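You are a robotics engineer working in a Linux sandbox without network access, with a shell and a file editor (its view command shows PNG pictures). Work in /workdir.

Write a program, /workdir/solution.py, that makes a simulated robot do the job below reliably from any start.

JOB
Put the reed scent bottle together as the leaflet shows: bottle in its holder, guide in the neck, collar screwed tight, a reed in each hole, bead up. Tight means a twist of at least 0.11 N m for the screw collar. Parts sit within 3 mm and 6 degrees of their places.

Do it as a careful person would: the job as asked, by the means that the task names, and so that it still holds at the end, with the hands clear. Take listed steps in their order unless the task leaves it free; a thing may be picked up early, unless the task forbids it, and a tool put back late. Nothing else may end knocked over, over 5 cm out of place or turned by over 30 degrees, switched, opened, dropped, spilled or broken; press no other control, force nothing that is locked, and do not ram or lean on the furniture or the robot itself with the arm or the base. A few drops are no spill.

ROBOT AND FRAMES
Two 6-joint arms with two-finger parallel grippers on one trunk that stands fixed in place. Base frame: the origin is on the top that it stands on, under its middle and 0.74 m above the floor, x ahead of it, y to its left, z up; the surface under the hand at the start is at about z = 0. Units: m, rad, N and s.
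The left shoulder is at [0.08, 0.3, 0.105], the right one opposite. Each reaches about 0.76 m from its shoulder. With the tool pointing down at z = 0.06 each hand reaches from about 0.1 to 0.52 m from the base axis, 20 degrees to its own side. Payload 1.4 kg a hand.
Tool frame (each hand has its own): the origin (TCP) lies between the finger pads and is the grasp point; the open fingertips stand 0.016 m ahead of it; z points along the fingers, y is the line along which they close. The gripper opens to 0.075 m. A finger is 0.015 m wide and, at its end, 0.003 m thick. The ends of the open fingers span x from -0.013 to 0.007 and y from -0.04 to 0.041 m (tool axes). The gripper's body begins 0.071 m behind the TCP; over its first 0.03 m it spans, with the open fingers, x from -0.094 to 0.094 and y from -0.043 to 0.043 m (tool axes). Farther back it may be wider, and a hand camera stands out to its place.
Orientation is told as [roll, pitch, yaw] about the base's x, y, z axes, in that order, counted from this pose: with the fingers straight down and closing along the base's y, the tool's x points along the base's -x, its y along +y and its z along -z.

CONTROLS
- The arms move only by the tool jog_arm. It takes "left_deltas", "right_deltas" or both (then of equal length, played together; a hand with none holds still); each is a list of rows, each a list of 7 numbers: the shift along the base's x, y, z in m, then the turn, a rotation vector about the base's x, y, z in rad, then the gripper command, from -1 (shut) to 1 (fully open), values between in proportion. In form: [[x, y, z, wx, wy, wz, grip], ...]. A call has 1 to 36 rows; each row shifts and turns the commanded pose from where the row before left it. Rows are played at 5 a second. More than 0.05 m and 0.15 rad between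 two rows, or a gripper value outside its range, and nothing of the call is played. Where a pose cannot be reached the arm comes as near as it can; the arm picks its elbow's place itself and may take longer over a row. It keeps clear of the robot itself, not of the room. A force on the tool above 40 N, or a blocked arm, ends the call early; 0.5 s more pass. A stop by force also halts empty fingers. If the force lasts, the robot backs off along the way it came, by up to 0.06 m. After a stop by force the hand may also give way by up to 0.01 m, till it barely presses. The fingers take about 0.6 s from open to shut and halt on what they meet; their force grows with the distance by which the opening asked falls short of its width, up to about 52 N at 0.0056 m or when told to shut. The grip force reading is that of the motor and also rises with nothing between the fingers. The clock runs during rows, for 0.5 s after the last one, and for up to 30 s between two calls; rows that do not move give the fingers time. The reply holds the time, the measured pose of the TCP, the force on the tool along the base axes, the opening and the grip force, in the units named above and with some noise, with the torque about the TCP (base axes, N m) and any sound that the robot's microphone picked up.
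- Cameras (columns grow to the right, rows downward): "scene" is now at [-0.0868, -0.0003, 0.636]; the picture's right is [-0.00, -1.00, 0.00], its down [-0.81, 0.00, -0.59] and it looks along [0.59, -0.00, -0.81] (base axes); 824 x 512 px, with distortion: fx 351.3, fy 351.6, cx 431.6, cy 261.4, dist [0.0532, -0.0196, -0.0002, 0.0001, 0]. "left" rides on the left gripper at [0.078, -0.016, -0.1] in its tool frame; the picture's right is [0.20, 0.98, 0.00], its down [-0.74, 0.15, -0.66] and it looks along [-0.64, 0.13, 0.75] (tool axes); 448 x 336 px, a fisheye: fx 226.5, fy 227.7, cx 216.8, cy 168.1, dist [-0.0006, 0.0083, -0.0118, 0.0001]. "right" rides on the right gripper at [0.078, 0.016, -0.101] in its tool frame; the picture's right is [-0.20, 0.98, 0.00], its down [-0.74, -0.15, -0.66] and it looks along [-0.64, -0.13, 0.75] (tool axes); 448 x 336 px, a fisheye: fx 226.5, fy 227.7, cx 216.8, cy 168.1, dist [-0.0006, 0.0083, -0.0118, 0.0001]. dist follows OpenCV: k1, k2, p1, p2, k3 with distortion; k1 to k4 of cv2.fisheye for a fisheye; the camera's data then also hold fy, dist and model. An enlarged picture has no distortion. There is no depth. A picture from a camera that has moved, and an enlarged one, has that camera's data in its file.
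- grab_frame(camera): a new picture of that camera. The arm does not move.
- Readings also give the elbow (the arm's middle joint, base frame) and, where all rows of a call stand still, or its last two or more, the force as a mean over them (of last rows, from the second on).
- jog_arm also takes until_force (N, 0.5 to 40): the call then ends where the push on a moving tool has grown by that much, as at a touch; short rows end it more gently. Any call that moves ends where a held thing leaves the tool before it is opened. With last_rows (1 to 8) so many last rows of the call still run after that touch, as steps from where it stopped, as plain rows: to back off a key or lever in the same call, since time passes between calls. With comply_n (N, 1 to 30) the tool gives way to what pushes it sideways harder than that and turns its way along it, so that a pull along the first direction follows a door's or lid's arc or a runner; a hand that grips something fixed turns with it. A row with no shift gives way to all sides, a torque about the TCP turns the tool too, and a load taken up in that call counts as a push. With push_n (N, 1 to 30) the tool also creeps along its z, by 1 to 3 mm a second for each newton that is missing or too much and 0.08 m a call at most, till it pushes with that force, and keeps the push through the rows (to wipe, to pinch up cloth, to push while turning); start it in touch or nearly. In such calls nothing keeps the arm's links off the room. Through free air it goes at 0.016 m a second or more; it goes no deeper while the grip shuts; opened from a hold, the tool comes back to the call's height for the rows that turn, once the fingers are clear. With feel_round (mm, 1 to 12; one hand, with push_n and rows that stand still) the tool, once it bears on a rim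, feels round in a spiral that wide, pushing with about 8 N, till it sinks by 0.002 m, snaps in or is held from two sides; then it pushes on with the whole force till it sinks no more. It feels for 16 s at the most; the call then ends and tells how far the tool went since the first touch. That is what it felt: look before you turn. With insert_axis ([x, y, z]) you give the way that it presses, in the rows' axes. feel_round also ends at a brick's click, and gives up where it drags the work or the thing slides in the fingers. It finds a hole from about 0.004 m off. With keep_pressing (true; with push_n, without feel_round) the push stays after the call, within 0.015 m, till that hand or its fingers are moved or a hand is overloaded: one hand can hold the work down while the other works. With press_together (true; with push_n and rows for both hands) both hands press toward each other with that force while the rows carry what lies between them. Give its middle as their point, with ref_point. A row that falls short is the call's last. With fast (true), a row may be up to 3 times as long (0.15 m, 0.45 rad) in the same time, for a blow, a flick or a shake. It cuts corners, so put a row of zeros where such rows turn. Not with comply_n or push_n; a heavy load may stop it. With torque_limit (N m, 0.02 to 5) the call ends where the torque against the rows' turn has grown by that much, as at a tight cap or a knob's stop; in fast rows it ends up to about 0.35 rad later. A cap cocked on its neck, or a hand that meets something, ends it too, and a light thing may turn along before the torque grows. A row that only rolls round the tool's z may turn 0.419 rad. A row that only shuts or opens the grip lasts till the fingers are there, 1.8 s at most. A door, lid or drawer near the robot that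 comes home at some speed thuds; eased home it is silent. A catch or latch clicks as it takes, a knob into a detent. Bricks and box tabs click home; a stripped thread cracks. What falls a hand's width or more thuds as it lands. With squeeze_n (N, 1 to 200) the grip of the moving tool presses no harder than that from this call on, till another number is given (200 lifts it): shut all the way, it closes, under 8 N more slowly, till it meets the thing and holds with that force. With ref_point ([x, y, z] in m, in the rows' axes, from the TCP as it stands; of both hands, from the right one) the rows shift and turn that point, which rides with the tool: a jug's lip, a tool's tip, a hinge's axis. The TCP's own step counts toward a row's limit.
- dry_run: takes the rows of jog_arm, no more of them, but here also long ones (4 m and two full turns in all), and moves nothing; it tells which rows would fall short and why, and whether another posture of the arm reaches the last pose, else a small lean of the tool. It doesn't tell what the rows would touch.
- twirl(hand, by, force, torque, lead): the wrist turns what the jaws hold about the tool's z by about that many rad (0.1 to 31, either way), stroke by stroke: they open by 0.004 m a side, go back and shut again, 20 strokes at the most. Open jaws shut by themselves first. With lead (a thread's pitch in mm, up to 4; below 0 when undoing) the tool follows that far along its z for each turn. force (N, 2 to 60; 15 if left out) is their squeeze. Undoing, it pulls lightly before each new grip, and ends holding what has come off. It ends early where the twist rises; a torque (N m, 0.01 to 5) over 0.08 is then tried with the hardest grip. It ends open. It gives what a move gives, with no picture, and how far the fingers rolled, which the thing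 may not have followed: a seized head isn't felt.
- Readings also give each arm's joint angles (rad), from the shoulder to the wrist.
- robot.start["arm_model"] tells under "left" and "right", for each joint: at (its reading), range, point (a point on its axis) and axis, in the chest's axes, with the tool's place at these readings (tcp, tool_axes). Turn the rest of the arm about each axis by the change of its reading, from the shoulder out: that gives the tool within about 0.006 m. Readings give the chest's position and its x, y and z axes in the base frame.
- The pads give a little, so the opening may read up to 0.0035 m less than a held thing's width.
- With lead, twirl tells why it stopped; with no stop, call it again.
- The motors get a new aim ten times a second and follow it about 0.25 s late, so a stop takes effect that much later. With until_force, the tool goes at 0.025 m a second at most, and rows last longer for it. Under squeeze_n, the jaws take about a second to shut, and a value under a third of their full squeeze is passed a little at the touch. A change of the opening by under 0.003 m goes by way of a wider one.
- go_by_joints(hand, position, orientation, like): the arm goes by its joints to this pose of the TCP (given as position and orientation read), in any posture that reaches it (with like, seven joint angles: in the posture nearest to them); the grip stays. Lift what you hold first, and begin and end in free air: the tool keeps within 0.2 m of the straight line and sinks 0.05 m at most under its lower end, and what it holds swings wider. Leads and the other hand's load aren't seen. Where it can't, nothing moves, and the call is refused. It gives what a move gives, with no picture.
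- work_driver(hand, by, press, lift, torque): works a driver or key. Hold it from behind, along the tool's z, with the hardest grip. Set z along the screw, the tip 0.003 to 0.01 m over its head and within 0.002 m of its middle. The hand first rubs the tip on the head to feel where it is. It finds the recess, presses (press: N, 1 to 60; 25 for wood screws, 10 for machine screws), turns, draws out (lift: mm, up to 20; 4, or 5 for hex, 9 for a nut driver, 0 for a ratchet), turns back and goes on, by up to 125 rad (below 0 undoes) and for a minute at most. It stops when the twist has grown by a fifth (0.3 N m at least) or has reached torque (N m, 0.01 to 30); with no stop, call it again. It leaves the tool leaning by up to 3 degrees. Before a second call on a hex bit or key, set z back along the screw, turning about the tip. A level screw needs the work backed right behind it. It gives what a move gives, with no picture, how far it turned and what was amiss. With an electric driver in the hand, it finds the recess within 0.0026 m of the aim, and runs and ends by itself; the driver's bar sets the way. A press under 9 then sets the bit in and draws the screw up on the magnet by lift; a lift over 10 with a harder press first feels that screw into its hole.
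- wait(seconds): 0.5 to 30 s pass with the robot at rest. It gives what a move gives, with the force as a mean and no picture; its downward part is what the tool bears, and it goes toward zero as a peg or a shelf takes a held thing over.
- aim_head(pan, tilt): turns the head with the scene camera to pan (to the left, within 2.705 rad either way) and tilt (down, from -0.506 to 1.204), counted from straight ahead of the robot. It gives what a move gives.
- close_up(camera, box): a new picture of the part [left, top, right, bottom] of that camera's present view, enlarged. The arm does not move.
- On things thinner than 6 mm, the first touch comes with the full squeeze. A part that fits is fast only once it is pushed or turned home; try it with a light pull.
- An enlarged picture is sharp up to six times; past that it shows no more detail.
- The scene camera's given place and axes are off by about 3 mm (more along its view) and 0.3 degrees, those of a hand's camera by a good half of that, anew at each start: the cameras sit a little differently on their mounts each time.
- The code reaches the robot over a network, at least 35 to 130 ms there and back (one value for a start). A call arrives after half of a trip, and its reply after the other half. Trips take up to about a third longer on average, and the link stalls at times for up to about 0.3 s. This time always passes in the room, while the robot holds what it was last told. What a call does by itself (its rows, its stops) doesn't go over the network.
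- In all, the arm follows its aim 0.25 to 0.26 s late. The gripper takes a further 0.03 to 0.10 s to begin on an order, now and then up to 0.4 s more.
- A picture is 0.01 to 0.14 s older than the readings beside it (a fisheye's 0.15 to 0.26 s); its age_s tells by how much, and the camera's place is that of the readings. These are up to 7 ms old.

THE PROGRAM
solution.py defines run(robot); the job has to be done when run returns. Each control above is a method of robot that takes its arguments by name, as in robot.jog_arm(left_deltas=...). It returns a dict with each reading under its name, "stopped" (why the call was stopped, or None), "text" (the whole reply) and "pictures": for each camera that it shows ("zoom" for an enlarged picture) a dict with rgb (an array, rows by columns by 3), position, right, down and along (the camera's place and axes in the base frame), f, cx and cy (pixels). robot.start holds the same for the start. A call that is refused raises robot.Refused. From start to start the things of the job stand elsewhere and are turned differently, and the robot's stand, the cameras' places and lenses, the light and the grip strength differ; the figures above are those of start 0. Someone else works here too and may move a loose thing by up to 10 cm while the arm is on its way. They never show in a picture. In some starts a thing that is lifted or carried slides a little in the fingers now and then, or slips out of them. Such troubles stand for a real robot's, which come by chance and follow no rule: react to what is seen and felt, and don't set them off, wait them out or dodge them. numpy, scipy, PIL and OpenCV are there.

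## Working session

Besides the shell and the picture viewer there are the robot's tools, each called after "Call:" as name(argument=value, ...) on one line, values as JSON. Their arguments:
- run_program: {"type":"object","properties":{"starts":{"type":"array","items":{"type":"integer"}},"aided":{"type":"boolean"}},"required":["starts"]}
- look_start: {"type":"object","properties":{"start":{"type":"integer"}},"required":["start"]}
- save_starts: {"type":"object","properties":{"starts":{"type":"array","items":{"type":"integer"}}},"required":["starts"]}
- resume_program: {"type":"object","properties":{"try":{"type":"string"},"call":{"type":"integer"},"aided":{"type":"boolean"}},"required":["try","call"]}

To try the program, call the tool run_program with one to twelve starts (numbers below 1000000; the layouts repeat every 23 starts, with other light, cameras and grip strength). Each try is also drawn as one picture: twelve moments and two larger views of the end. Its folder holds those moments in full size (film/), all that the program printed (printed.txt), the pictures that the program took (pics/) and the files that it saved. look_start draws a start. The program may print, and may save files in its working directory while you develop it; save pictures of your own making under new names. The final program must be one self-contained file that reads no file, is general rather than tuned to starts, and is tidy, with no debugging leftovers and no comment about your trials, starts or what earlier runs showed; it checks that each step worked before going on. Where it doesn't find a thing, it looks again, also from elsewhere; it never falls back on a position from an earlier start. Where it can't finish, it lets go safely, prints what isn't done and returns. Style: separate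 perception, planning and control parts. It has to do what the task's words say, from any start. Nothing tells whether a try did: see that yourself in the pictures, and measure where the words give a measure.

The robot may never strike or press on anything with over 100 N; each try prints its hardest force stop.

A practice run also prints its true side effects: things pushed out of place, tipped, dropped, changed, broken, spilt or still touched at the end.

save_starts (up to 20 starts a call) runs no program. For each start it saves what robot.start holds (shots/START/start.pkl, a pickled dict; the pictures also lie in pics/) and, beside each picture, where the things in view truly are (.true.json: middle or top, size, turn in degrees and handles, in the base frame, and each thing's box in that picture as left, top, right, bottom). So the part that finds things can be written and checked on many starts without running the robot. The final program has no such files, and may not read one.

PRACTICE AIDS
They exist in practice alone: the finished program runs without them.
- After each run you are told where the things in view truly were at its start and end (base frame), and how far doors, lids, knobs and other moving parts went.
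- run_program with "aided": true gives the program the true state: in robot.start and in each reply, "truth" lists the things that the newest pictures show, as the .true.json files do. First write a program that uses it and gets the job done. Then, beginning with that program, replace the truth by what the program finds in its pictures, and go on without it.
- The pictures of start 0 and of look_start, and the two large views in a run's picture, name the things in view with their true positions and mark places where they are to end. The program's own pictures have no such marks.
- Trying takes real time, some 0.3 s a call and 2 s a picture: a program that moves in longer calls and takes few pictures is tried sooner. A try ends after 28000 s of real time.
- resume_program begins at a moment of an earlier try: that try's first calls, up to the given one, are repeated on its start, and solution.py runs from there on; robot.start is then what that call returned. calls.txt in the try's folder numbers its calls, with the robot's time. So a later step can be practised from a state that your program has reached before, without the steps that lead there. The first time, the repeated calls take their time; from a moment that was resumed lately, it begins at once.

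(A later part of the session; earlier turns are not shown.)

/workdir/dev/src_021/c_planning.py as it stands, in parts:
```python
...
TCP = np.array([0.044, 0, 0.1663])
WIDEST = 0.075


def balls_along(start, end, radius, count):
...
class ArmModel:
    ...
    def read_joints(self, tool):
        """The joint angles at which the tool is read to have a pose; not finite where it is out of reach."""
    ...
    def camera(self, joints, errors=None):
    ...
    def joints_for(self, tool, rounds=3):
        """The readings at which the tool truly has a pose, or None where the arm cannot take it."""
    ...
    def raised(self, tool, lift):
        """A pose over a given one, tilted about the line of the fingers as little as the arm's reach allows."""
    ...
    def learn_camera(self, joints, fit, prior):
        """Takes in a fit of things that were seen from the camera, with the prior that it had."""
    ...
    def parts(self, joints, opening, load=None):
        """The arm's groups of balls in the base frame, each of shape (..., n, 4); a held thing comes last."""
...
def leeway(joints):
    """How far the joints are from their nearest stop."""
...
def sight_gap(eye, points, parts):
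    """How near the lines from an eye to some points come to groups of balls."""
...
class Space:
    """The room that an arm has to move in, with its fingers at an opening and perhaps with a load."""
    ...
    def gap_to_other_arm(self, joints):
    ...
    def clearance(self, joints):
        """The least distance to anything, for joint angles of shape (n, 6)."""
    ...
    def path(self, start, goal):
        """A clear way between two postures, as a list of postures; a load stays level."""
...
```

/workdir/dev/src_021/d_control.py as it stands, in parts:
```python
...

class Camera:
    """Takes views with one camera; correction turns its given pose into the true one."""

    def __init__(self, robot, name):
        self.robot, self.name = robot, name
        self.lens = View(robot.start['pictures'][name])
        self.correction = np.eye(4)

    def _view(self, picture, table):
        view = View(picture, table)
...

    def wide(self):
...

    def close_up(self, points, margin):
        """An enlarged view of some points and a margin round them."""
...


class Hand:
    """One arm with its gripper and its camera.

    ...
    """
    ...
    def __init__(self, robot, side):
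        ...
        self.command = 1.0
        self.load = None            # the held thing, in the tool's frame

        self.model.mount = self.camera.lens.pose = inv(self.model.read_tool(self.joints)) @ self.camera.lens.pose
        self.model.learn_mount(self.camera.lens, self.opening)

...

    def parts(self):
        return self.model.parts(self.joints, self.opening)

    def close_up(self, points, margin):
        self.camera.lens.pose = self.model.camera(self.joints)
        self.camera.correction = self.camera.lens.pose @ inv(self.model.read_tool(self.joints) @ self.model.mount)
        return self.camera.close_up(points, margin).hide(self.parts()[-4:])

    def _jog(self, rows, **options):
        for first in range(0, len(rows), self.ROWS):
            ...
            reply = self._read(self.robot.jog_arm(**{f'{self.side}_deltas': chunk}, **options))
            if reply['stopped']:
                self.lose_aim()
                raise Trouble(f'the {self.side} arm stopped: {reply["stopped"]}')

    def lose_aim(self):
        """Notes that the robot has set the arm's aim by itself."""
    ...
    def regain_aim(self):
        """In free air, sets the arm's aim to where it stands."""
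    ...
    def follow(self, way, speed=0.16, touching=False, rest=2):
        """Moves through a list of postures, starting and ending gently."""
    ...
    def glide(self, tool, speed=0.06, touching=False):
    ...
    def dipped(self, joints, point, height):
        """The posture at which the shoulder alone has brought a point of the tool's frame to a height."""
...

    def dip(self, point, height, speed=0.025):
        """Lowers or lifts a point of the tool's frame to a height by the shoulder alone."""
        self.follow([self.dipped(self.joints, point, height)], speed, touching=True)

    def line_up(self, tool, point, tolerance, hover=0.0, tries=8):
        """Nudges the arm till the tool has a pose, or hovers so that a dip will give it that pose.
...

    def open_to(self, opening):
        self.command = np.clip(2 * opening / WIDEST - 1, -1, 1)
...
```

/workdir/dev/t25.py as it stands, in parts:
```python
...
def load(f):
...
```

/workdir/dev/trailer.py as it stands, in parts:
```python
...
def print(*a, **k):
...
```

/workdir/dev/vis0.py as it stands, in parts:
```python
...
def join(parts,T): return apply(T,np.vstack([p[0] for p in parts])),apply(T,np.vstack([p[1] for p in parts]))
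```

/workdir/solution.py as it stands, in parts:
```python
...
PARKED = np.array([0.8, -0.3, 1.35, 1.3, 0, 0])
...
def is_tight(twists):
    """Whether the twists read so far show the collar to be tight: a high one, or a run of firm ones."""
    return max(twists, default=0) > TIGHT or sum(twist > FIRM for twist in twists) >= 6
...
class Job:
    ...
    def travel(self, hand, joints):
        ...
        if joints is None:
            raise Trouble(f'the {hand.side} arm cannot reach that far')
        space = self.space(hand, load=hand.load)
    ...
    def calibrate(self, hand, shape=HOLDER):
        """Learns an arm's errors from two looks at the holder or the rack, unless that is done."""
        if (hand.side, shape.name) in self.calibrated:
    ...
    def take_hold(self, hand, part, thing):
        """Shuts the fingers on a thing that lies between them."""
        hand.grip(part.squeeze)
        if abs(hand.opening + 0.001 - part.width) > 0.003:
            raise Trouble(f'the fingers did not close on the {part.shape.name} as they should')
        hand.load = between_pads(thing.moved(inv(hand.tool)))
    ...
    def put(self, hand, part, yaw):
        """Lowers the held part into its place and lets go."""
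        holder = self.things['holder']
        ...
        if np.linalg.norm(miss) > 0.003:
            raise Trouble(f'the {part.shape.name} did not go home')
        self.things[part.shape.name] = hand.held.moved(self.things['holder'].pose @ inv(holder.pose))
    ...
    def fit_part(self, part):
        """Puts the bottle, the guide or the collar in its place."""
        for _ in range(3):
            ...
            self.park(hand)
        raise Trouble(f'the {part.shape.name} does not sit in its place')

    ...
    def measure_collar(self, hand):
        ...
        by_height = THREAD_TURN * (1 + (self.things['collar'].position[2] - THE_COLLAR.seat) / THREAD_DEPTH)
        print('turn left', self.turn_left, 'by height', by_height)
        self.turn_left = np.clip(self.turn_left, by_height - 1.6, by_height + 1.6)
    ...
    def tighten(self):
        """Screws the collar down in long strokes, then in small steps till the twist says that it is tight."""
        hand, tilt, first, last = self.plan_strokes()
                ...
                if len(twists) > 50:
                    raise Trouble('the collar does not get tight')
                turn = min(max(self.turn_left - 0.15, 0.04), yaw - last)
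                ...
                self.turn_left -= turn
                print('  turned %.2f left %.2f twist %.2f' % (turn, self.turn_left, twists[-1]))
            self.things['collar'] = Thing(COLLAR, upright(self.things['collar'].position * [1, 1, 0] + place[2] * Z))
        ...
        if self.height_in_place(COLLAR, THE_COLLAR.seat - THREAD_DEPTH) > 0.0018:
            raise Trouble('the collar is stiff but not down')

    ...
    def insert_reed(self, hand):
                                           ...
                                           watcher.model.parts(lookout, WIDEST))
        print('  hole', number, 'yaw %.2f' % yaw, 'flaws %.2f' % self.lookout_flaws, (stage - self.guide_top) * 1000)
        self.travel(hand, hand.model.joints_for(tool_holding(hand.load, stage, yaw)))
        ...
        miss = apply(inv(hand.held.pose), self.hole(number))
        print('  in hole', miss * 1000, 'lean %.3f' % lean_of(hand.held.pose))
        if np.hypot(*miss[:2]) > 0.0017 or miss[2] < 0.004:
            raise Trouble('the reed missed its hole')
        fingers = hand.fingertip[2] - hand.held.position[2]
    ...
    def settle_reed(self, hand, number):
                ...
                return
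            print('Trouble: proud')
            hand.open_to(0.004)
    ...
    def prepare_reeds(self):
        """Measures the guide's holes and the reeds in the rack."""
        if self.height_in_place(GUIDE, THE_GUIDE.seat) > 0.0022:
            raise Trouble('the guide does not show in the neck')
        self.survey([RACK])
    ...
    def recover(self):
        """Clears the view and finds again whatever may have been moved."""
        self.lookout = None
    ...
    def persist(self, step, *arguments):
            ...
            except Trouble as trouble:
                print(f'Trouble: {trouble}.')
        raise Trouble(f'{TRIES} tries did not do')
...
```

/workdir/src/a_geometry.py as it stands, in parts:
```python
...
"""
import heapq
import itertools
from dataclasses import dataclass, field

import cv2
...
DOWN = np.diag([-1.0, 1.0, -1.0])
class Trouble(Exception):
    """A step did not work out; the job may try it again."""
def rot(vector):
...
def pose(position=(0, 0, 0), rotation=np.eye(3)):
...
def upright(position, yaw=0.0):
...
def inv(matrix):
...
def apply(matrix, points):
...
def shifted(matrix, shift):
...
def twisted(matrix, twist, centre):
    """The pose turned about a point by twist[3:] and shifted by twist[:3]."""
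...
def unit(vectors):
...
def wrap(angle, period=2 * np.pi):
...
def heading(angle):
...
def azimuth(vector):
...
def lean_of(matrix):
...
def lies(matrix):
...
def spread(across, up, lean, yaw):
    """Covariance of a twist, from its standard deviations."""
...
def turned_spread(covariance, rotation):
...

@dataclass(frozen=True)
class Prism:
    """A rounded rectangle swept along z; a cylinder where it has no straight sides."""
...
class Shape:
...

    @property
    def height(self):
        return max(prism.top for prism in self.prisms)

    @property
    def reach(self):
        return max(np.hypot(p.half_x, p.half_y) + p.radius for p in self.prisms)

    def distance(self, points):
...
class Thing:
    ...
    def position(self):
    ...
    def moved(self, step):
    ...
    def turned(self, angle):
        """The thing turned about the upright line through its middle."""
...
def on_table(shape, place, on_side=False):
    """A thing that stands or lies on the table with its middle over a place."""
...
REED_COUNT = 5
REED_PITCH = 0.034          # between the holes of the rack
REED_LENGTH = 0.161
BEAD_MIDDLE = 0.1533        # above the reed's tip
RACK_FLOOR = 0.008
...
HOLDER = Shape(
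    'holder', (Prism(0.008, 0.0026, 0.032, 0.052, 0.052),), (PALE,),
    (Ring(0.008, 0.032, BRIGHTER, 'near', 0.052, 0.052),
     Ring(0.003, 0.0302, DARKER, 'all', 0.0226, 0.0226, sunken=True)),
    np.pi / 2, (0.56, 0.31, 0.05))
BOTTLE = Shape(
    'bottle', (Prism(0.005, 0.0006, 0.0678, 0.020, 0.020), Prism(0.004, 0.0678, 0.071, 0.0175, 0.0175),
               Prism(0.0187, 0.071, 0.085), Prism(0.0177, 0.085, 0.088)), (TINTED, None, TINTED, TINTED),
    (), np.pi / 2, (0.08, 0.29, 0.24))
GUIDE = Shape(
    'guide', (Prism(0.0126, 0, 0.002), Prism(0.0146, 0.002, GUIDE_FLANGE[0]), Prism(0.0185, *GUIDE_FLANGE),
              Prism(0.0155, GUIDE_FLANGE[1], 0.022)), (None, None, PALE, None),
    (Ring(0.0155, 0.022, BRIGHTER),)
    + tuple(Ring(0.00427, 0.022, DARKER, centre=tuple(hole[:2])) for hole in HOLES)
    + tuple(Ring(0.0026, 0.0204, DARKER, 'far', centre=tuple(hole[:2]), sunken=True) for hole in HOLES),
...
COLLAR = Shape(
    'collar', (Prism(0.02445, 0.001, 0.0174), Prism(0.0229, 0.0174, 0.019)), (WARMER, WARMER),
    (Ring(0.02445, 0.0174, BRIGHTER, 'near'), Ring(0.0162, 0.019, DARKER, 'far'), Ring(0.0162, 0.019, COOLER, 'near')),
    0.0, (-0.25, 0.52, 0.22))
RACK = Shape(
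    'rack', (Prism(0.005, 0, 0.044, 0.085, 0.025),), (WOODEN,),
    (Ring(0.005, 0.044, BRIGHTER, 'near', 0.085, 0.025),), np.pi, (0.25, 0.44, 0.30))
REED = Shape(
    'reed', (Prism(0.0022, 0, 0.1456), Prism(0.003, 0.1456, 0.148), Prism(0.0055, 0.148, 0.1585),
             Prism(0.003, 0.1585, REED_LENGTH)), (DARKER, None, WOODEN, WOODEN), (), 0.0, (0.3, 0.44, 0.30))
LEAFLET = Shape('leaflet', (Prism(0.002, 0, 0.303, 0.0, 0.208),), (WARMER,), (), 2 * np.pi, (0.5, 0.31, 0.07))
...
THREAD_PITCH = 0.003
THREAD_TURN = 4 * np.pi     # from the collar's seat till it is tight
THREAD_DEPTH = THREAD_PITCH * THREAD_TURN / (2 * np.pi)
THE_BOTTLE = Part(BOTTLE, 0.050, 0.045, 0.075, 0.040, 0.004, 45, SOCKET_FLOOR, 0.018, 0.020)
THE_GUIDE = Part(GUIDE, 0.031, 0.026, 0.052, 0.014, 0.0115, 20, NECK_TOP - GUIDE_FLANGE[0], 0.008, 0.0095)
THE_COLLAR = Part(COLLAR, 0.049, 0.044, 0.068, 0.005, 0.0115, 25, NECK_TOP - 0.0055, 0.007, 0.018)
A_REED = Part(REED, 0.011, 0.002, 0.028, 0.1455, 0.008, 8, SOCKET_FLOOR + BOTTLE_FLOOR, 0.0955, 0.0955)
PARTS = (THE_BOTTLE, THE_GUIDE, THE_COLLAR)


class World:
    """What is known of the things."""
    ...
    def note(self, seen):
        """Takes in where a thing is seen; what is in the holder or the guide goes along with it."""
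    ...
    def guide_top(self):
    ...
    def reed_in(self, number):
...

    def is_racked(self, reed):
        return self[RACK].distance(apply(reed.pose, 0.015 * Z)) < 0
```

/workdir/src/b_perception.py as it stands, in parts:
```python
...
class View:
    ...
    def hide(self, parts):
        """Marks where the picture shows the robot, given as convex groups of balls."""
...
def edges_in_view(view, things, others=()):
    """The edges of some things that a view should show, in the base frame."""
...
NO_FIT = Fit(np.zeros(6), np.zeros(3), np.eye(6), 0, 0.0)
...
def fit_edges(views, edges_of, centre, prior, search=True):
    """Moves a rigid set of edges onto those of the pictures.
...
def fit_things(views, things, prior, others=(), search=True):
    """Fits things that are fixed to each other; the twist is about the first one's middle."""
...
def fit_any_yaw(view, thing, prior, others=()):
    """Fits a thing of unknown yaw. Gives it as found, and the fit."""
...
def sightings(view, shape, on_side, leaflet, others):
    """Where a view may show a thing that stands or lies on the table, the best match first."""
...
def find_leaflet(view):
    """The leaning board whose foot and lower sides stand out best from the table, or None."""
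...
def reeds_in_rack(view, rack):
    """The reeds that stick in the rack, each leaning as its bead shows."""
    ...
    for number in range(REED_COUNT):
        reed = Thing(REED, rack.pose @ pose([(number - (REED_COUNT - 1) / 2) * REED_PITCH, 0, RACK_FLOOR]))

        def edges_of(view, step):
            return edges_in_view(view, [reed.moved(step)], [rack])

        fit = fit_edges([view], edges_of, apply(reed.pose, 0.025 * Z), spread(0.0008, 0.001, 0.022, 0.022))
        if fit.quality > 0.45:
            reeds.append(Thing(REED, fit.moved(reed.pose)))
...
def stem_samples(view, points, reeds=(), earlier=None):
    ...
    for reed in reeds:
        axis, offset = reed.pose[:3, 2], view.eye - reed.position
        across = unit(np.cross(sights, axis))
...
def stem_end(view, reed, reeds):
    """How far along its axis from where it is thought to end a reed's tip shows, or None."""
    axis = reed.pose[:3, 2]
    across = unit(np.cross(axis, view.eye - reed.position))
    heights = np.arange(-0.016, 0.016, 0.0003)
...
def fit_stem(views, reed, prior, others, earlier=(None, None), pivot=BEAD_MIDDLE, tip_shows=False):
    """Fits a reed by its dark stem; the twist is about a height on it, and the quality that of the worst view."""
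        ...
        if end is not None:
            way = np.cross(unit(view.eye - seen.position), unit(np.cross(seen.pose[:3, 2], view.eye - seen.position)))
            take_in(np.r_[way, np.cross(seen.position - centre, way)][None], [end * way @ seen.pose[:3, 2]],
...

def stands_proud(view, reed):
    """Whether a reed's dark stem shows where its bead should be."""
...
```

View /tmp/m.png

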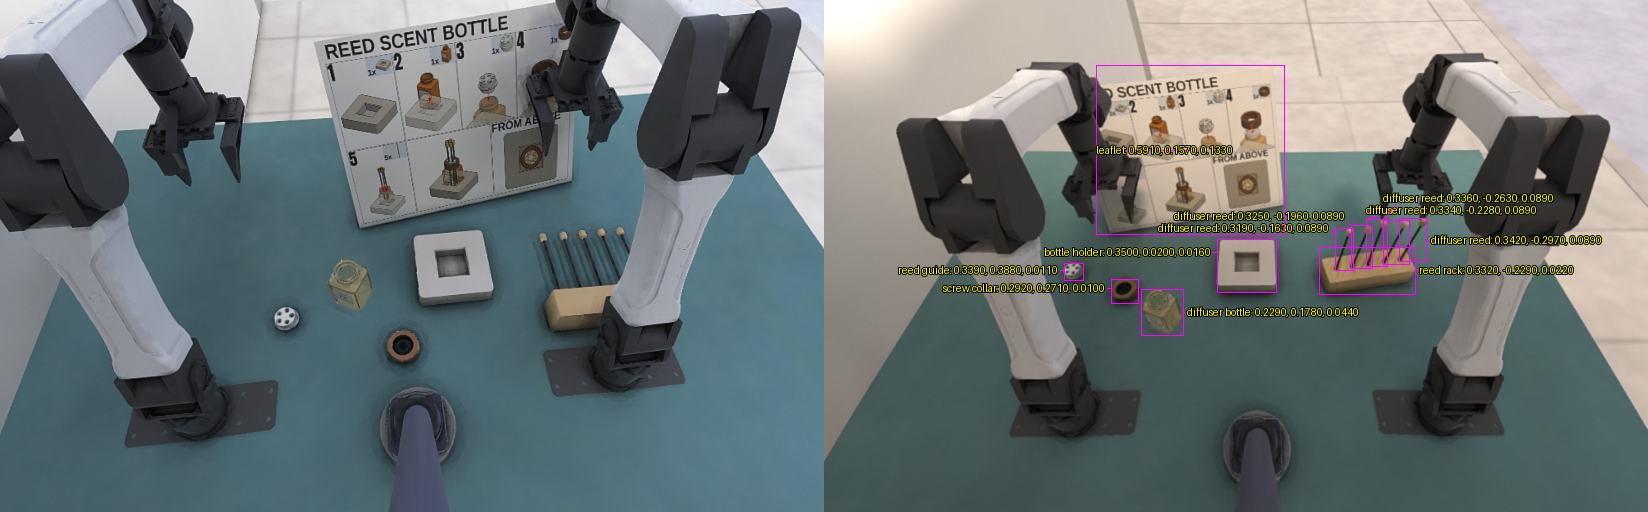

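```bash
cd /workdir; python3 - <<'EOF'
import re
p='src/a_geometry.py'; s=open(p).read()
s=s.replace("""Prism(0.003, 0.1456, 0.148), Prism(0.0055, 0.148, 0.1585),
             Prism(0.003, 0.1585, REED_LENGTH))""","""Prism(0.003, 0.1456, 0.1485), Prism(0.0054, 0.1485, 0.158),
             Prism(0.003, 0.158, REED_LENGTH))""")
s=s.replace("""PARTS = (THE_BOTTLE, THE_GUIDE, THE_COLLAR)
""","""PARTS = (THE_BOTTLE, THE_GUIDE, THE_COLLAR)
PART_OF = {part.shape: part for part in (*PARTS, A_REED)}
""")
s=s.replace("""    def is_racked(self, reed):
        return self[RACK].distance(apply(reed.pose, 0.015 * Z)) < 0
""","""    def is_racked(self, reed):
        return self[RACK].distance(apply(reed.pose, 0.015 * Z)) < 0

    def is_on_table(self, shape):
        \"\"\"Whether a part was last seen away from the holder.\"\"\"
        return shape in self.things and np.hypot(*(self[shape].middle - self[HOLDER].middle)[:2]) > 0.04
""")
s=s.replace("import heapq\nimport itertools\n","import heapq\nimport itertools\nfrom contextlib import suppress\n")
s=s.replace("""    @property
    def middle(self):
        return apply(self.pose, self.shape.height / 2 * Z)
""","""    @property
    def axis(self):
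        return self.pose[:3, 2]

    @property
    def middle(self):
        return apply(self.pose, self.shape.height / 2 * Z)
""")
open(p,'w').write(s)

p='src/d_control.py'; s=open(p).read()
cam=s[s.index('class Camera:'):s.index('class Hand:')]
s=s.replace(cam,'')
s=s.replace("""        self.load = None            # the held thing, in the tool's frame
""","""        self.load = None            # the held thing, in the tool's frame
        self.other = None           # the other hand
""")
s=s.replace("""            if reply['stopped']:
                self.lose_aim()
                raise Trouble(f'the {self.side} arm stopped: {reply["stopped"]}')
""","""            why = reply['stopped'] or ''
            if why:
                self.lose_aim()
            if self.load and ('left the tool' in why or self.opening < PART_OF[self.load.shape].slimmest):
                lost, self.load = self.load, None
                raise Trouble(f'the {lost.shape.name} has slipped out of the fingers')
            if why:
                raise Trouble(f'the {self.side} arm {why}')
""")
s=s.replace("""    def dip(self, point, height, speed=0.025):
        \"\"\"Lowers or lifts a point of the tool's frame to a height by the shoulder alone.\"\"\"
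        self.follow([self.dipped(self.joints, point, height)], speed, touching=True)
""","""    def dip(self, point, height, tries=1):
        \"\"\"Lowers a point of the tool's frame to a height by the shoulder alone, aiming lower where it stays short.\"\"\"
        aim = height
        for _ in range(tries):
            self.follow([self.dipped(self.joints, point, aim)], 0.025, touching=True)
            shortfall = apply(self.tool, point)[2] - height
            if shortfall < 0.002:
                break
            aim -= shortfall
""")
s=s.replace("""    def parts(self):
        return self.model.parts(self.joints, self.opening)
""","""    def parts(self):
        return self.model.parts(self.joints, self.opening)

    def parked(self, swing=PARKED[0]):
        return np.r_[swing * self.model.sign, PARKED[1:]]

    def is_parked(self, swing=PARKED[0]):
        return np.abs(self.joints - self.parked(swing)).max() < 0.1
""")
s=s.replace("""    def open_to(self, opening):""","""    def rise_and_park(self):
        \"\"\"Goes straight up, back and aside, which needs no knowledge of the table.\"\"\"
        tool, axis = self.tool, np.cross(heading(self.joints[0]), Z)
        way = [self.model.read_joints(twisted(tool, np.r_[0.04 * k * Z, 0.24 * k * axis], tool[:3, 3])) for k in range(1, 5)]
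        self.follow([joints for joints in way if leeway(joints) > 0] + [np.r_[self.joints[0], PARKED[1:]], self.parked()])
        self.regain_aim()

    def open_to(self, opening):""")
open(p,'w').write(s)

p='src/c_planning.py'; s=open(p).read()
s=s.replace("WIDEST = 0.075\n","WIDEST = 0.075\nPARKED = np.array([0.8, -0.3, 1.35, 1.3, 0, 0])\n")
open(p,'w').write(s.rstrip('\n')+'\n\n\n')

p='src/b_perception.py'; s=open(p).read()
s=s.replace("""        reed = Thing(REED, rack.pose @ pose([(number - (REED_COUNT - 1) / 2) * REED_PITCH, 0, RACK_FLOOR]))

        def edges_of(view, step):
            return edges_in_view(view, [reed.moved(step)], [rack])

        fit = fit_edges([view], edges_of, apply(reed.pose, 0.025 * Z), spread(0.0008, 0.001, 0.022, 0.022))
""","""        socket = rack.pose @ pose([(number - (REED_COUNT - 1) / 2) * REED_PITCH, 0, RACK_FLOOR])
        pivot, sag = apply(socket, 0.025 * Z), 0.06 * np.cross(Z, rack.axis)
        reed = Thing(REED, twisted(socket, np.r_[0, 0, 0, sag], pivot))

        def edges_of(view, step):
            return edges_in_view(view, [reed.moved(step)], [rack])

        fit = fit_edges([view], edges_of, pivot, spread(0.0008, 0.001, 0.022, 0.022))
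""")
s=s.replace("""@dataclass
class Edges:""",cam+"""@dataclass
class Edges:""")
s=s.replace("""def stands_proud(view, reed):""","""def fit_bead(view, reed, prior, others):
    \"\"\"Fits a reed by its bead and the stem just under it; the twist is about the bead.\"\"\"
    def edges_of(view, step):
        edges = edges_in_view(view, [reed.moved(step)], others)
        return edges[apply(inv(step @ reed.pose), edges.points)[:, 2] > 0.1]
    return fit_edges([view], edges_of, apply(reed.pose, BEAD_MIDDLE * Z), prior)


def stands_proud(view, reed):""")
s=s.replace("axis, offset = reed.pose[:3, 2], view.eye","axis, offset = reed.axis, view.eye").replace("    axis = reed.pose[:3, 2]\n","    axis = reed.axis\n").replace("seen.pose[:3, 2]","seen.axis")
open(p,'w').write(s.rstrip('\n')+'\n\n\n')
EOF
cat > src/b_watch.py <<'EOF'
# How far things may lie from where they are believed to be.
FIXED = spread(0.0002, 0.0002, 0.001, 0.001)
STANDING = spread(0.001, 0.0002, 0.001, 0.01)
SIGHTED = spread(0.003, 0.0003, 0.002, 0.1)
LOOSE = spread(0.004, 0.0007, 0.004, 0.08)
SEATED = spread(0.0005, 0.003, 0.02, 0.03)
AS_GRIPPED = np.diag(np.square([0.0005, 0.0006, 0.0005, 0.005, 0.006, 0.008]))
SLID = np.diag(np.square([0.004, 0.0006, 0.004, 0.005, 0.1, 0.008]))
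IN_RACK = spread(0.003, 0.001, 0.02, 0.02)
IN_GUIDE = spread(0.0005, 0.0001, 0.025, 0.001)
AS_DRAWN = spread(0.0025, 0.003, 0.035, 0.001)
AS_MEASURED = spread(0.0012, 0.0002, 0.01, 0.001)


class Observer:
    """Looks through the cameras, and keeps the world and the arms' models up to date."""

    def __init__(self, robot, hands, world):
        self.robot, self.hands, self.world = robot, hands, world
        self.head, self.head_aim = Camera(robot, 'scene'), None
        self.anchor = np.eye(4)     # sets right the views of the hand that watches the guide

    # ---- From the head ------------------------------------------------------

    def from_head(self, points=None, margin=0.02):
        view = self.head.wide() if points is None else self.head.close_up(points, margin)
        return view.hide([part for hand in self.hands for part in hand.parts()])

    def overview(self, pan=0.0, tilt=1.0):
        if self.head_aim != (pan, tilt):
            self.robot.aim_head(pan=pan, tilt=tilt)
            self.head_aim = pan, tilt
        return self.from_head()

    def find(self, shape, wide, missing):
        """Looks for a thing on the table in a wide view and measures it in an enlarged one. Tells whether it is found."""
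        others = [] if shape is HOLDER else self.world.others(REED, *missing)
        ways_to_rest = (False, True) if shape in (BOTTLE, RACK) else (False,)
        quality, best = 0.55, None
        for thing in (thing for on_side in ways_to_rest
                      for thing in sightings(wide, shape, on_side, self.world.things.get(LEAFLET), others)):
            seen, fit = fit_any_yaw(self.from_head(thing.hull), thing, SIGHTED, others)
            dbg('find', shape.name, 'lies' * int(lies(seen.pose)), seen.middle * 1000, 'q %.2f' % fit.quality)
            if fit.quality > quality:
                quality, best = fit.quality, seen
            if quality > 0.8:
                break
        if best is not None:
            self.world.note(best)
        return best is not None

    def find_reeds(self):
        """Adds the reeds that show in the rack to those known. Tells whether all reeds are now accounted for."""
        world, found = self.world, []
        for rack in [world[RACK]] + [world[RACK].turned(np.pi)] * int(lies(world[RACK].pose)):
            with suppress(Trouble):
                view = self.from_head(np.vstack([rack.hull, rack.hull + 0.125 * rack.axis]), 0.01)
                found.append((reeds_in_rack(view, rack), rack))
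        reeds, rack = max(found, key=lambda pair: len(pair[0]), default=([], None))
        if len(reeds) > len(world.reeds):
            world.note(rack)
        world.reeds += [reed for reed in reeds if all(known.distance(reed.middle) > 0.012 for known in world.reeds)]
        dbg('reeds', len(reeds), len(world.reeds))
        return len(world.reeds) + len(world.placed) + sum(hand.load is not None for hand in self.hands) >= REED_COUNT

    def level_head(self):
        """Sets the head camera's height by the known size of the holder."""
        holder = self.world[HOLDER]
        fit = fit_things([self.from_head(holder.hull)], [holder], spread(0.006, 0.006, 0.003, 0.01))
        if fit.quality > 0.6:
            seen = Thing(HOLDER, fit.moved(holder.pose))
            self.head.correction = shifted(self.head.correction, -seen.position[2] * Z)
            self.world.things[HOLDER] = Thing(HOLDER, upright(seen.position * [1, 1, 0], seen.yaw))

    def holder_is_near(self):
        """Measures the holder again, if it is near where it was last seen."""
        holder = self.world.things.get(HOLDER)
        fit = NO_FIT if holder is None else fit_things([self.from_head(holder.hull)], [holder], LOOSE, self.world.others(HOLDER))
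        if fit.quality > 0.7:
            self.world.note(Thing(HOLDER, fit.moved(holder.pose)))
        return fit.quality > 0.7

    def height_in_place(self, shape, height):
        """Measures a part that should be in the holder. Gives how far from a height it sits."""
        thing = Thing(shape, self.world[HOLDER].pose @ pose(height * Z))
        view, others = self.from_head(thing.hull, 0.015), self.world.others(shape)
        if shape is GUIDE:
            thing, fit = fit_any_yaw(view, thing, SEATED, others)
        else:
            fit = fit_things([view], [thing], SEATED, others)
            thing = Thing(shape, fit.moved(thing.pose))
        if fit.quality < 0.6:
            return np.inf
        self.world.note(thing)
        return abs(thing.position[2] - height) + 0.02 * lean_of(thing.pose)

    # ---- From a hand --------------------------------------------------------

    def register(self, hand, view, things, slack):
        """Corrects the arm's model by things in its camera's view. Gives the step to where they are seen."""
        prior = 1.5 * hand.model.doubt(hand.joints, things[0].middle) + slack
        others = self.world.others(*(thing.shape for thing in things)) + ([hand.held] if hand.load else [])
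        fit = fit_things([view], things, prior, others)
        if fit.quality < 0.45:
            raise Trouble(f'the {hand.side} camera does not show the {things[0].shape.name} where it was')
        before = hand.model.camera(hand.joints)
        hand.model.learn_camera(hand.joints, fit, prior)
        correction = hand.model.camera(hand.joints) @ inv(before)
        view.pose = correction @ view.pose
        return correction @ fit.moved(np.eye(4))

    def look_at(self, hand, thing, slack, margin):
        """Gives a thing as the hand's camera sees it."""
        return thing.moved(self.register(hand, hand.close_up(thing.hull, margin), [thing], slack))

    def measure_load(self, hand, view, afresh=False):
        """Finds where the held thing sits in the fingers; of the glass, only a clear slide counts later on."""
        held, tool = hand.held, hand.tool
        firm = fit_things([view], [held], turned_spread(AS_GRIPPED, tool[:3, :3]), search=False)
        slid = fit_things([view], [held], turned_spread(SLID, tool[:3, :3]))
        has_slid = slid.found > 1.2 * firm.found + 4
        fit = slid if has_slid else firm
        if fit.quality < 0.3:
            raise Trouble(f'the {held.shape.name} is not in the fingers as it was')
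        if afresh or has_slid or held.shape is not BOTTLE:
            hand.load = Thing(held.shape, inv(tool) @ fit.moved(held.pose))

    def look_at_holder(self, hand):
        """Measures the holder and the load in one view. Gives the holder as seen."""
        holder = self.world[HOLDER]
        view = hand.close_up(np.vstack([holder.hull, hand.held.hull]), 0.005)
        holder = holder.moved(self.register(hand, view, [holder], STANDING))
        self.measure_load(hand, view)
        return holder

    def look_at_collar(self, hand):
        """Measures the collar on the neck against the holder. Gives its place as the hand sees it."""
        holder, collar = self.world[HOLDER], self.world[COLLAR]
        view = hand.close_up(np.vstack([holder.hull, collar.hull]), 0.005)
        step = self.register(hand, view, [holder], STANDING)
        others = [thing.moved(step) for thing in self.world.others(COLLAR)]
        fit = fit_things([view], [collar.moved(step)], spread(0.0006, 0.001, 0.005, 0.01), others)
        if fit.quality < 0.5:
            raise Trouble('the collar is not on the neck')
        seen = fit.moved(step @ collar.pose)
        self.world.note(Thing(COLLAR, inv(step) @ seen))
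        return seen[:3, 3]

    def look_at_reed(self, hand, reed):
        """Measures a reed that is about to be taken, by its stem and then by its bead."""
        view, others = hand.close_up(reed.hull, 0.02), self.world.others(reed)
        stem = fit_stem([view], reed, IN_RACK, others)
        if stem.quality > 0.5:
            reed.pose = stem.moved(reed.pose)
        bead = fit_bead(view, reed, stem.covariance if stem.quality > 0.5 else IN_RACK, others)
        dbg('  bead q %.2f' % bead.quality, bead.twist * 1000)
        if bead.quality > 0.45:
            reed.pose = bead.moved(reed.pose)
        elif stem.quality <= 0.5:
            raise Trouble('the reed is not where it was')

    # ---- From the head and a watching hand ------------------------------------

    def begin_watch(self, watcher):
        """Finds where a hand that has come to watch the guide truly is."""
        things = [self.world[shape] for shape in (HOLDER, COLLAR, GUIDE)]
        view = watcher.close_up(np.vstack([thing.hull for thing in things]), 0.03).hide(watcher.other.parts())
        self.anchor = inv(self.register(watcher, view, things, FIXED))

    def guide_in(self, view, doubt_of_height):
        """The guide as a view shows it; it has some play under the collar, and turns as reeds go in."""
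        guide, prior = self.world[GUIDE], spread(0.001, doubt_of_height, 0.001, 0.08)
        hiding = self.world.others(GUIDE) + [hand.held for hand in self.hands if hand.load]
        fit = fit_things([view], [guide], prior, hiding)
        seen = Thing(GUIDE, fit.moved(guide.pose))
        if fit.quality < 0.85:
            seen, fit = max((seen, fit), fit_any_yaw(view, guide, prior, hiding), key=lambda pair: pair[1].found)
        if fit.quality < 0.55:
            raise Trouble('the guide is not where it was')
        return seen

    def views_of_guide(self, watcher, points):
        """Views of the guide, of the reeds in it and of some points, from the head and from a hand."""
        column = self.world.guide_top + np.array([[0, 0, 0.01], [0, 0, 0.085]])
        points = np.vstack([points, column, self.world[COLLAR].hull])
        from_head, from_hand = self.from_head(points, 0.014), watcher.close_up(apply(inv(self.anchor), points), 0.014)
        from_hand.pose = self.anchor @ from_hand.pose
        from_hand.hide(watcher.other.parts())
        self.world.note(self.guide_in(from_head, 0.0001))
        from_hand.pose = shifted(from_hand.pose, self.world[GUIDE].position - self.guide_in(from_hand, 0.0005).position)
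        return from_head, from_hand

    def measure_reed(self, hand, earlier=None):
        """Finds from two sides where the held reed is against the guide, and gives the views.

        Earlier views, with the reed beside the guide, tell its stem from those of the others.
        """
        held = hand.held
        if earlier is None:
            over_guide = [*self.world.guide_top[:2], held.position[2] + 0.135]
            views = self.views_of_guide(hand.other, np.vstack([apply(held.pose, [[0, 0, -0.008], [0, 0, 0.135]]), over_guide]))
            fit = fit_stem(views, held, AS_DRAWN, self.world.others(), tip_shows=True)
        else:
            views = self.views_of_guide(hand.other, apply(held.pose, [[0, 0, -0.008], [0, 0, 0.12]]))
            fit = fit_stem(views, held, AS_MEASURED, self.world.others(REED), earlier)
        if fit.quality < 0.3 or fit.found < 20:
            raise Trouble('the held reed is not to be seen')
        hand.load = Thing(REED, inv(hand.tool) @ fit.moved(held.pose))
        return views

    def look_at_hole(self, watcher, number, earlier):
        """Gives the reed that has come into a hole since some earlier views, or None, and whether it stands proud."""
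        views = self.views_of_guide(watcher, self.world.guide_top + 0.085 * Z)
        reed, solids, pivot = self.world.reed_in(number), self.world.others(REED), self.world.guide_top[2] - A_REED.seat
        shown = False
        prior = IN_GUIDE
        for view, before in zip(views, earlier):
            fit = fit_stem([view], reed, prior, solids, [before], pivot)
            if fit.quality > 0.6:
                reed.pose, prior, shown = fit.moved(reed.pose), fit.covariance, True
        return (reed, any(stands_proud(view, reed) for view in views)) if shown else (None, False)


EOF
cat > src/c_plans.py <<'EOF'
STANDING_TILTS = (0.0, 0.15, 0.3, 0.45, 0.6, 0.8)   # of the tool against the axis of a part
LYING_TILTS = (0.8, 1.0, 1.2, 1.57, -0.8, -1.0, -1.2, -1.57)
REED_TILTS = (0.9, 0.75, 1.05, 1.2, 1.35, 1.5, -0.9, -0.7, -1.2, -1.5)
REED_STAGE = 0.130          # the height of a reed's tip as it comes to the guide
REED_RELEASE = A_REED.seat + REED_LENGTH + 0.004 - A_REED.tip_height    # keeps the fingers over the other beads


def held_frame(thing, yaw):
    """The frame by which a thing is held at a yaw: z is its axis, squared to the table, and the fingers close along y."""
    axis, across = unit(thing.axis * [1, 1, 0]) if lies(thing.pose) else Z, heading(yaw + np.pi / 2)
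    if thing.shape is BOTTLE:
        across = max((sign * face for face in thing.pose[:3, :2].T for sign in (1, -1)), key=across.dot) * [1, 1, 0]
    across, height = unit(across - axis * (across @ axis)), PART_OF[thing.shape].tip_height
    point = apply(thing.pose, height * Z)
    if lies(thing.pose):
        point[2] = max(point[2], 0.012)
    return pose(point - height * axis, np.c_[np.cross(across, axis), across, axis])


def between_pads(load):
    """A held thing, in the tool's frame, as the flat pads centre and square it."""
    up = unit(load.axis * [1, 0, 1])
    square = np.c_[np.cross(Y, up), Y, up]
    yaw = azimuth(square.T @ load.pose[:3, 0])
    if load.shape is BOTTLE:
        yaw -= wrap(yaw, np.pi / 2)
    grasp = -load.position @ load.axis
    return Thing(load.shape, pose(apply(load.pose, grasp * Z) * [1, 0, 1] - grasp * up, square @ rot(yaw * Z)))


def grip_of(load):
    """The tool's pose in the frame by which its load is held."""
    return upright(np.zeros(3), -azimuth(np.cross(load.pose[1, :3], Z))) @ inv(load.pose)


def tool_holding(load, position, yaw):
    """The tool's pose, turned to a yaw, at which its load stands upright at a position."""
    return upright(position, yaw) @ grip_of(load)


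def viewpoints(space, points, distances, tilts):
    """Postures from which an arm's camera faces one of some points, the best first, each with its cost."""
    found, model = [], space.model
    space.floor = 0.05
    for point, distance, roll, tilt, aside in itertools.product(
            points, distances, np.arange(-1.6, 1.7, 0.4), tilts, (0.25, 0.45)):
        turn = rot((azimuth(point - model.base) + roll) * Z) @ rot(-tilt * Y) @ DOWN
        tool = pose(point - turn @ (model.mount[:3, 3] + distance * unit(np.array([-aside, 0, 1]))), turn)
        cost, joints = space.cost([tool], 0.035)
        if joints is not None:
            found.append((cost + 10 * distance + abs(tilt - tilts[0]), joints))
    return sorted(found, key=lambda pair: pair[0])


def best_yaw(space, thing, grip, shifts):
    """The cheapest yaw for holding a thing where it is and at some shifts from there, with its cost."""
    if lies(thing.pose):
        yaws = azimuth(thing.axis) + np.array([0, np.pi])
    elif thing.shape is BOTTLE:
        yaws = thing.yaw + np.arange(4) * np.pi / 2
    else:
        yaws = azimuth(thing.position - space.model.base) + np.arange(-2.0, 2.1, 0.25)
    return min((space.cost([shifted(held_frame(thing, yaw) @ grip, shift) for shift in (0 * Z, *shifts)], 0.002)[0], yaw)
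               for yaw in yaws)


@dataclass
class Transfer:
    """One carry of a part: to its seat, or to a stop on the table where it is gripped anew."""
    hand: object
    tilt: float
    take_yaw: float
    put_yaw: float
    stop: Thing = None


@dataclass
class Insertion:
    """How a held reed goes into a hole."""
    yaw: float
    hole: int
    stage: np.ndarray       # where its tip is measured first, beside the guide
    lookout: np.ndarray     # the posture of the watching arm, or None where that may stay
    flaws: float            # of the view from there


class Planner:
    """Chooses hands, grips, viewpoints and ways."""

    def __init__(self, hands, world):
        self.hands, self.world = hands, world

    def space(self, hand, opening=None, load=None, without=(), other_arm=None):
        return Space(hand.model, self.world.others(*without), hand.other.parts() if other_arm is None else other_arm,
                     hand.opening if opening is None else opening, load)

    def space_alone(self, hand, opening, without):
        """The room that a hand has once the other one is parked."""
        return self.space(hand, opening, None, without, hand.other.model.parts(hand.other.parked(), WIDEST))

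    def way(self, hand, joints):
        """A way to a posture; it passes over a loose bottle, wherever that may have been moved to."""
        space = self.space(hand, load=hand.load)
        if BOTTLE not in self.world.assembled and not hand.load:
            space.floor = BOTTLE.height - 0.015
        return space.path(hand.joints, joints)[1:]

    def two_looks(self, hand, thing):
        """Two unlike postures from which a hand's camera sees the holder or the rack."""
        if thing.shape is HOLDER:
            points, tilts = [thing.middle], (0, 0.2, 0.4, 0.6, 0.8)
        else:
            points = apply(thing.pose, [[-0.05, 0, 0.04], [0.05, 0, 0.04]])
            tilts = (0, 0.3, 0.6, 0.9) if lies(thing.pose) else (0.6, 0.9, 0.3, 0)
        chosen = []
        for _, joints in viewpoints(self.space(hand, WIDEST), points, (0.23, 0.32), tilts):
            if all(np.abs(joints - before).max() > 0.7 for before in chosen):
                chosen.append(joints)
        return chosen[:2]

    # ---- Bottle, guide and collar ---------------------------------------------

    def holds(self, thing, keys, lift=0.05):
        """For pairs of a hand and a tilt, the cost and yaw of each that can hold a part at its pose."""
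        part, found = PART_OF[thing.shape], {}
        in_holder = np.hypot(*(thing.middle - self.world[HOLDER].middle)[:2]) < 0.04
        without = [thing.shape] + (self.world.assembled if in_holder else [])
        for hand, tilt in keys:
            cost, yaw = best_yaw(self.space(hand, part.opening, without=without), thing, part.grip(tilt), [lift * Z])
            if cost < np.inf:
                found[hand, tilt] = cost + 0.75 * abs(tilt), yaw
        return found

    def first_holds(self, thing):
        return self.holds(thing, itertools.product(self.hands, LYING_TILTS if lies(thing.pose) else STANDING_TILTS))

    def resting_places(self, shape, near, on_side, count):
        """Poses for a thing on the table with room round it, at a number of places near a point."""
        grid = np.array([[x, y, 0] for x in np.arange(0.12, 0.43, 0.02) for y in np.arange(-0.44, 0.45, 0.02)])
        others = self.world.others(*[shape] * (shape is not REED))
        room = np.min([thing.distance(grid + 0.02 * Z) for thing in others], axis=0)
        for hand in self.hands:
            room = np.minimum(room, np.linalg.norm((grid - hand.model.base)[:, :2], axis=1) - 0.1)
        cost = np.linalg.norm((grid - near)[:, :2], axis=1) + 6 * np.maximum(0.08 - room, 0)
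        places = [grid[k] for k in np.argsort(cost) if room[k] > 0.05][:3 * count:3]
        for place, turn in itertools.product(places, range(8 if on_side else 2 if shape is BOTTLE else 1)):
            thing = on_table(shape, place, on_side).turned(turn * np.pi / 4)
            if all(other.distance(thing.hull).min() > 0.015 for other in others):
                yield thing

    def plan_transfer(self, part):
        """A carry to the part's seat or, where one grip cannot do that, to a stop that is a step nearer."""
        def carry(takes, target, lift=0.05):
            puts = self.holds(target, takes, lift)
            key = min(puts, key=lambda key: takes[key][0] + puts[key][0], default=None)
            return key and Transfer(*key, takes[key][1], puts[key][1])

        def carry_home(takes):
            return carry(takes, Thing(part.shape, self.world[HOLDER].pose @ pose(part.seat * Z)), part.clear + 0.02)

        source = self.world[part.shape]
        takes = self.first_holds(source)
        transfer = carry_home({key: hold for key, hold in takes.items() if 0 <= key[1] <= STANDING_TILTS[-1]})
        if transfer:
            return transfer
        middle = np.array([0.24, 0, 0])
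        for stop in self.resting_places(part.shape, middle, False, 24 if lies(source.pose) else 8):
            transfer = carry(takes, stop)
            if transfer and carry_home(self.first_holds(stop)):
                transfer.stop = stop
                return transfer
        for stop in self.resting_places(part.shape, middle, True, 12) if lies(source.pose) else ():
            transfer = carry(takes, stop)
            if transfer and carry(self.first_holds(stop), on_table(part.shape, stop.middle * [1, 1, 0])):
                transfer.stop = stop
                return transfer
        raise Trouble(f'no hand can bring the {part.shape.name}')

    def plan_rest(self, hand):
        """A free place where the hand can leave its load on the table, and the yaw for that."""
        held = hand.held
        space = self.space(hand, PART_OF[held.shape].opening)
        for stop in self.resting_places(held.shape, held.middle, held.shape is REED or lies(held.pose), 40):
            cost, yaw = best_yaw(space, stop, grip_of(hand.load), [0.05 * Z])
            if cost < np.inf:
                return stop, yaw
        raise Trouble(f'there is no place for the {held.shape.name}')

    def plan_strokes(self):
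        """The hand, its tilt and the first and last yaw of the longest clockwise stroke round the collar."""
        place, plans = self.world[COLLAR].position, []
        for hand, tilt in itertools.product(self.hands, STANDING_TILTS[:4]):
            space = self.space(hand, THE_COLLAR.opening, without=self.world.assembled)
            yaws = azimuth(place - hand.model.base) + np.arange(1.65, -1.66, -0.15)
            free = [space.cost([upright(place + lift * Z, yaw) @ THE_COLLAR.grip(tilt) for lift in (0.002, -0.006)],
                               0.008)[0] < np.inf for yaw in yaws]
            for is_free, run in itertools.groupby(zip(free, yaws), key=lambda pair: pair[0]):
                run = [yaw for _, yaw in run]
                if is_free and run[0] - run[-1] > 0.5:
                    plans.append((run[0] - run[-1] - 2 * tilt, hand, tilt, run[0], run[-1]))
        if not plans:
            raise Trouble('no hand has room to turn the collar')
        return max(plans, key=lambda plan: plan[0])[1:]

    # ---- Reeds --------------------------------------------------------------

    @property
    def watched(self):
        """Points that both cameras have to see while a reed goes in."""
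        return self.world.guide_top + np.array([[0, 0, 0], [0, 0, 0.04], [0, 0, 0.08]])

    def way_out(self, reed):
        """The shifts, each from where it is taken, that bring a reed into free air."""
        if not lies(reed.pose):
            return [0.055 * Z]
        pull = 0.043 * unit(reed.axis * [1, 1, 0])
        return [pull, pull + 0.04 * Z] if self.world.is_racked(reed) else [0.055 * Z]

    def over_guide(self, grip, yaw):
        """The tool's poses with a reed over the guide and with the reed in it."""
        return [upright([*self.world.guide_top[:2], z], yaw) @ grip for z in (REED_STAGE, REED_RELEASE)]

    def reed_yaw(self, hand, grip, head):
        """The cheapest yaw at which a hand can lower a reed into the guide in the head's sight, with its cost."""
        space, options = self.space_alone(hand, A_REED.opening, self.world.placed.values()), [(np.inf, 0.0)]
        for aside in np.arange(-2.0, 2.1, 0.25):
            yaw = azimuth(self.world.guide_top - hand.model.base) + aside
            cost, joints = space.cost(self.over_guide(grip, yaw), 0.006)
            if joints is not None:
                gap = sight_gap(head, self.watched, hand.model.parts(joints, A_REED.opening))
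                options.append((cost + 60 * max(0.025 - gap, 0) + 2 * (abs(aside) > 1.3), yaw))
        return min(options)

    def plan_reed(self, head):
        """The hand, the reed, the tilt and the yaw with which to take the next reed."""
        plans = []
        for hand, tilt in itertools.product(self.hands[::-1], REED_TILTS):
            dislike = 2 * (hand.side == 'left') + 3 * (tilt < 0)
            if any(plan[0] < dislike + 0.7 for plan in plans):
                continue
            put_cost, _ = self.reed_yaw(hand, A_REED.grip(tilt), head)
            for reed in self.world.reeds if put_cost < np.inf else ():
                cost, yaw = best_yaw(self.space_alone(hand, A_REED.opening, [reed]), reed, A_REED.grip(tilt), self.way_out(reed))
                if cost < np.inf:
                    plans.append((cost + put_cost + dislike + 0.5 * abs(abs(tilt) - 0.9), hand, reed, tilt, yaw))
        if not plans:
            raise Trouble('no hand can bring a reed')
        return min(plans, key=lambda plan: plan[0])[1:]

    def plan_lookout(self, watcher, head, high, low, tolerated):
        """A posture in which one arm sees the guide from another side than the head, and the flaws of that view.

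        The working arm is given by its parts with the reed over the guide and with the reed in it.
        Where the present posture has fewer flaws than are tolerated, None is given for it.
        """
        watched = self.watched
        space = self.space(watcher, WIDEST, other_arm=[np.vstack(both) for both in zip(high, low)])

        def flaws(joints):
            eye, own = watcher.model.camera(joints)[:3, 3], watcher.model.parts(joints, WIDEST)
            between = abs(np.sin(azimuth(eye - watched[0]) - azimuth(head - watched[0])))
            gap = min(sight_gap(eye, watched, high), sight_gap(head, watched, own))
            return (8 * (1 - between) + 4 * max(0.55 - unit(eye - watched[0])[2], 0) + 80 * max(0.04 - gap, 0)
                    + 80 * max(0.075 - space.clearance(joints[None])[0], 0))

        if flaws(watcher.joints) < tolerated:
            return None, flaws(watcher.joints)
        options = viewpoints(space, watched[1:2], (0.24, 0.29, 0.34), (0.6, 0.4, 0.8, 1.0, 0.2))
        if not options:
            raise Trouble('the other hand has no place to watch from')
        _, joints = min(options, key=lambda pair: pair[0] + flaws(pair[1]))
        return joints, flaws(joints)

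    def plan_approach(self, hand, yaw, eyes, other_arm):
        """The next hole, and a place beside the guide that both eyes see freely and that is open toward it."""
        world, space, options = self.world, self.space(hand, load=hand.load, other_arm=other_arm), [(np.inf, None, None)]
        for way in map(heading, np.arange(0, 2 * np.pi, np.pi / 8)):
            stage = np.r_[(world.guide_top + 0.045 * way)[:2], REED_STAGE]
            cost, _ = space.cost([tool_holding(hand.load, stage, yaw)], 0.008)
            sights = [unit((eye - stage) * [1, 1, 0]) for eye in eyes]
            cost += sum(3 * max(0.6 - abs(np.cross(sight, way)[2]), 0) - 0.2 * sight @ way for sight in sights)
            for number in set(range(REED_COUNT)) - set(world.placed):
                track = np.linspace(stage, world.hole(number), 20)
                if all(np.linalg.norm((track - world.hole(other))[:, :2], axis=1).min() > 0.0113 for other in world.placed):
                    options.append((cost + 5 * (world.hole(number) - world.guide_top) @ way, number, stage))
        cost, number, stage = min(options, key=lambda option: option[0])
        if cost == np.inf:
            raise Trouble('there is no open way to a hole')
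        return number, stage

    def plan_insertion(self, hand, head, tolerated):
        watcher, grip = hand.other, grip_of(hand.load)
        cost, yaw = self.reed_yaw(hand, grip, head)
        if cost == np.inf:
            raise Trouble('the hand cannot hold the reed over the guide')
        high, low = (hand.model.parts(hand.model.joints_for(tool), A_REED.opening) for tool in self.over_guide(grip, yaw))
        lookout, flaws = self.plan_lookout(watcher, head, high, low, tolerated)
        joints = watcher.joints if lookout is None else lookout
        hole, stage = self.plan_approach(hand, yaw, [head, watcher.model.camera(joints)[:3, 3]], watcher.model.parts(joints, WIDEST))
        return Insertion(yaw, hole, stage, lookout, flaws)


EOF
cat > src/e_job.py <<'EOF'


# =============================================================================
# The job
# =============================================================================

TRIES = 5
FIRM, TIGHT = 0.2, 0.3      # N m as read, with the wrist's friction in it
# Where to look from next: how far the parked arms swing aside, and the head's pan and tilt.
OTHER_LOOKS = ((PARKED[0], 0.6, 1.1), (PARKED[0], -0.6, 1.1), (2.0, 0.0, 1.0), (0.2, 0.9, 1.1), (0.2, -0.9, 1.1))


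def is_tight(twists):
    """Whether the twists read so far show the collar to be tight: a high one, or a run of firm ones."""
    return max(twists, default=0) > TIGHT or sum(twist > FIRM for twist in twists) >= 6


class Job:
    """The steps of the leaflet, each checked, and tried again after a trouble."""

    def __init__(self, robot):
        self.troubles = Trouble, robot.Refused
        self.hands = left, right = Hand(robot, 'left'), Hand(robot, 'right')
        left.other, right.other = right, left
        self.world = World()
        self.observer = Observer(robot, self.hands, self.world)
        self.planner = Planner(self.hands, self.world)
        self.calibrated = set()
        self.turn_left, self.tightened = THREAD_TURN, False
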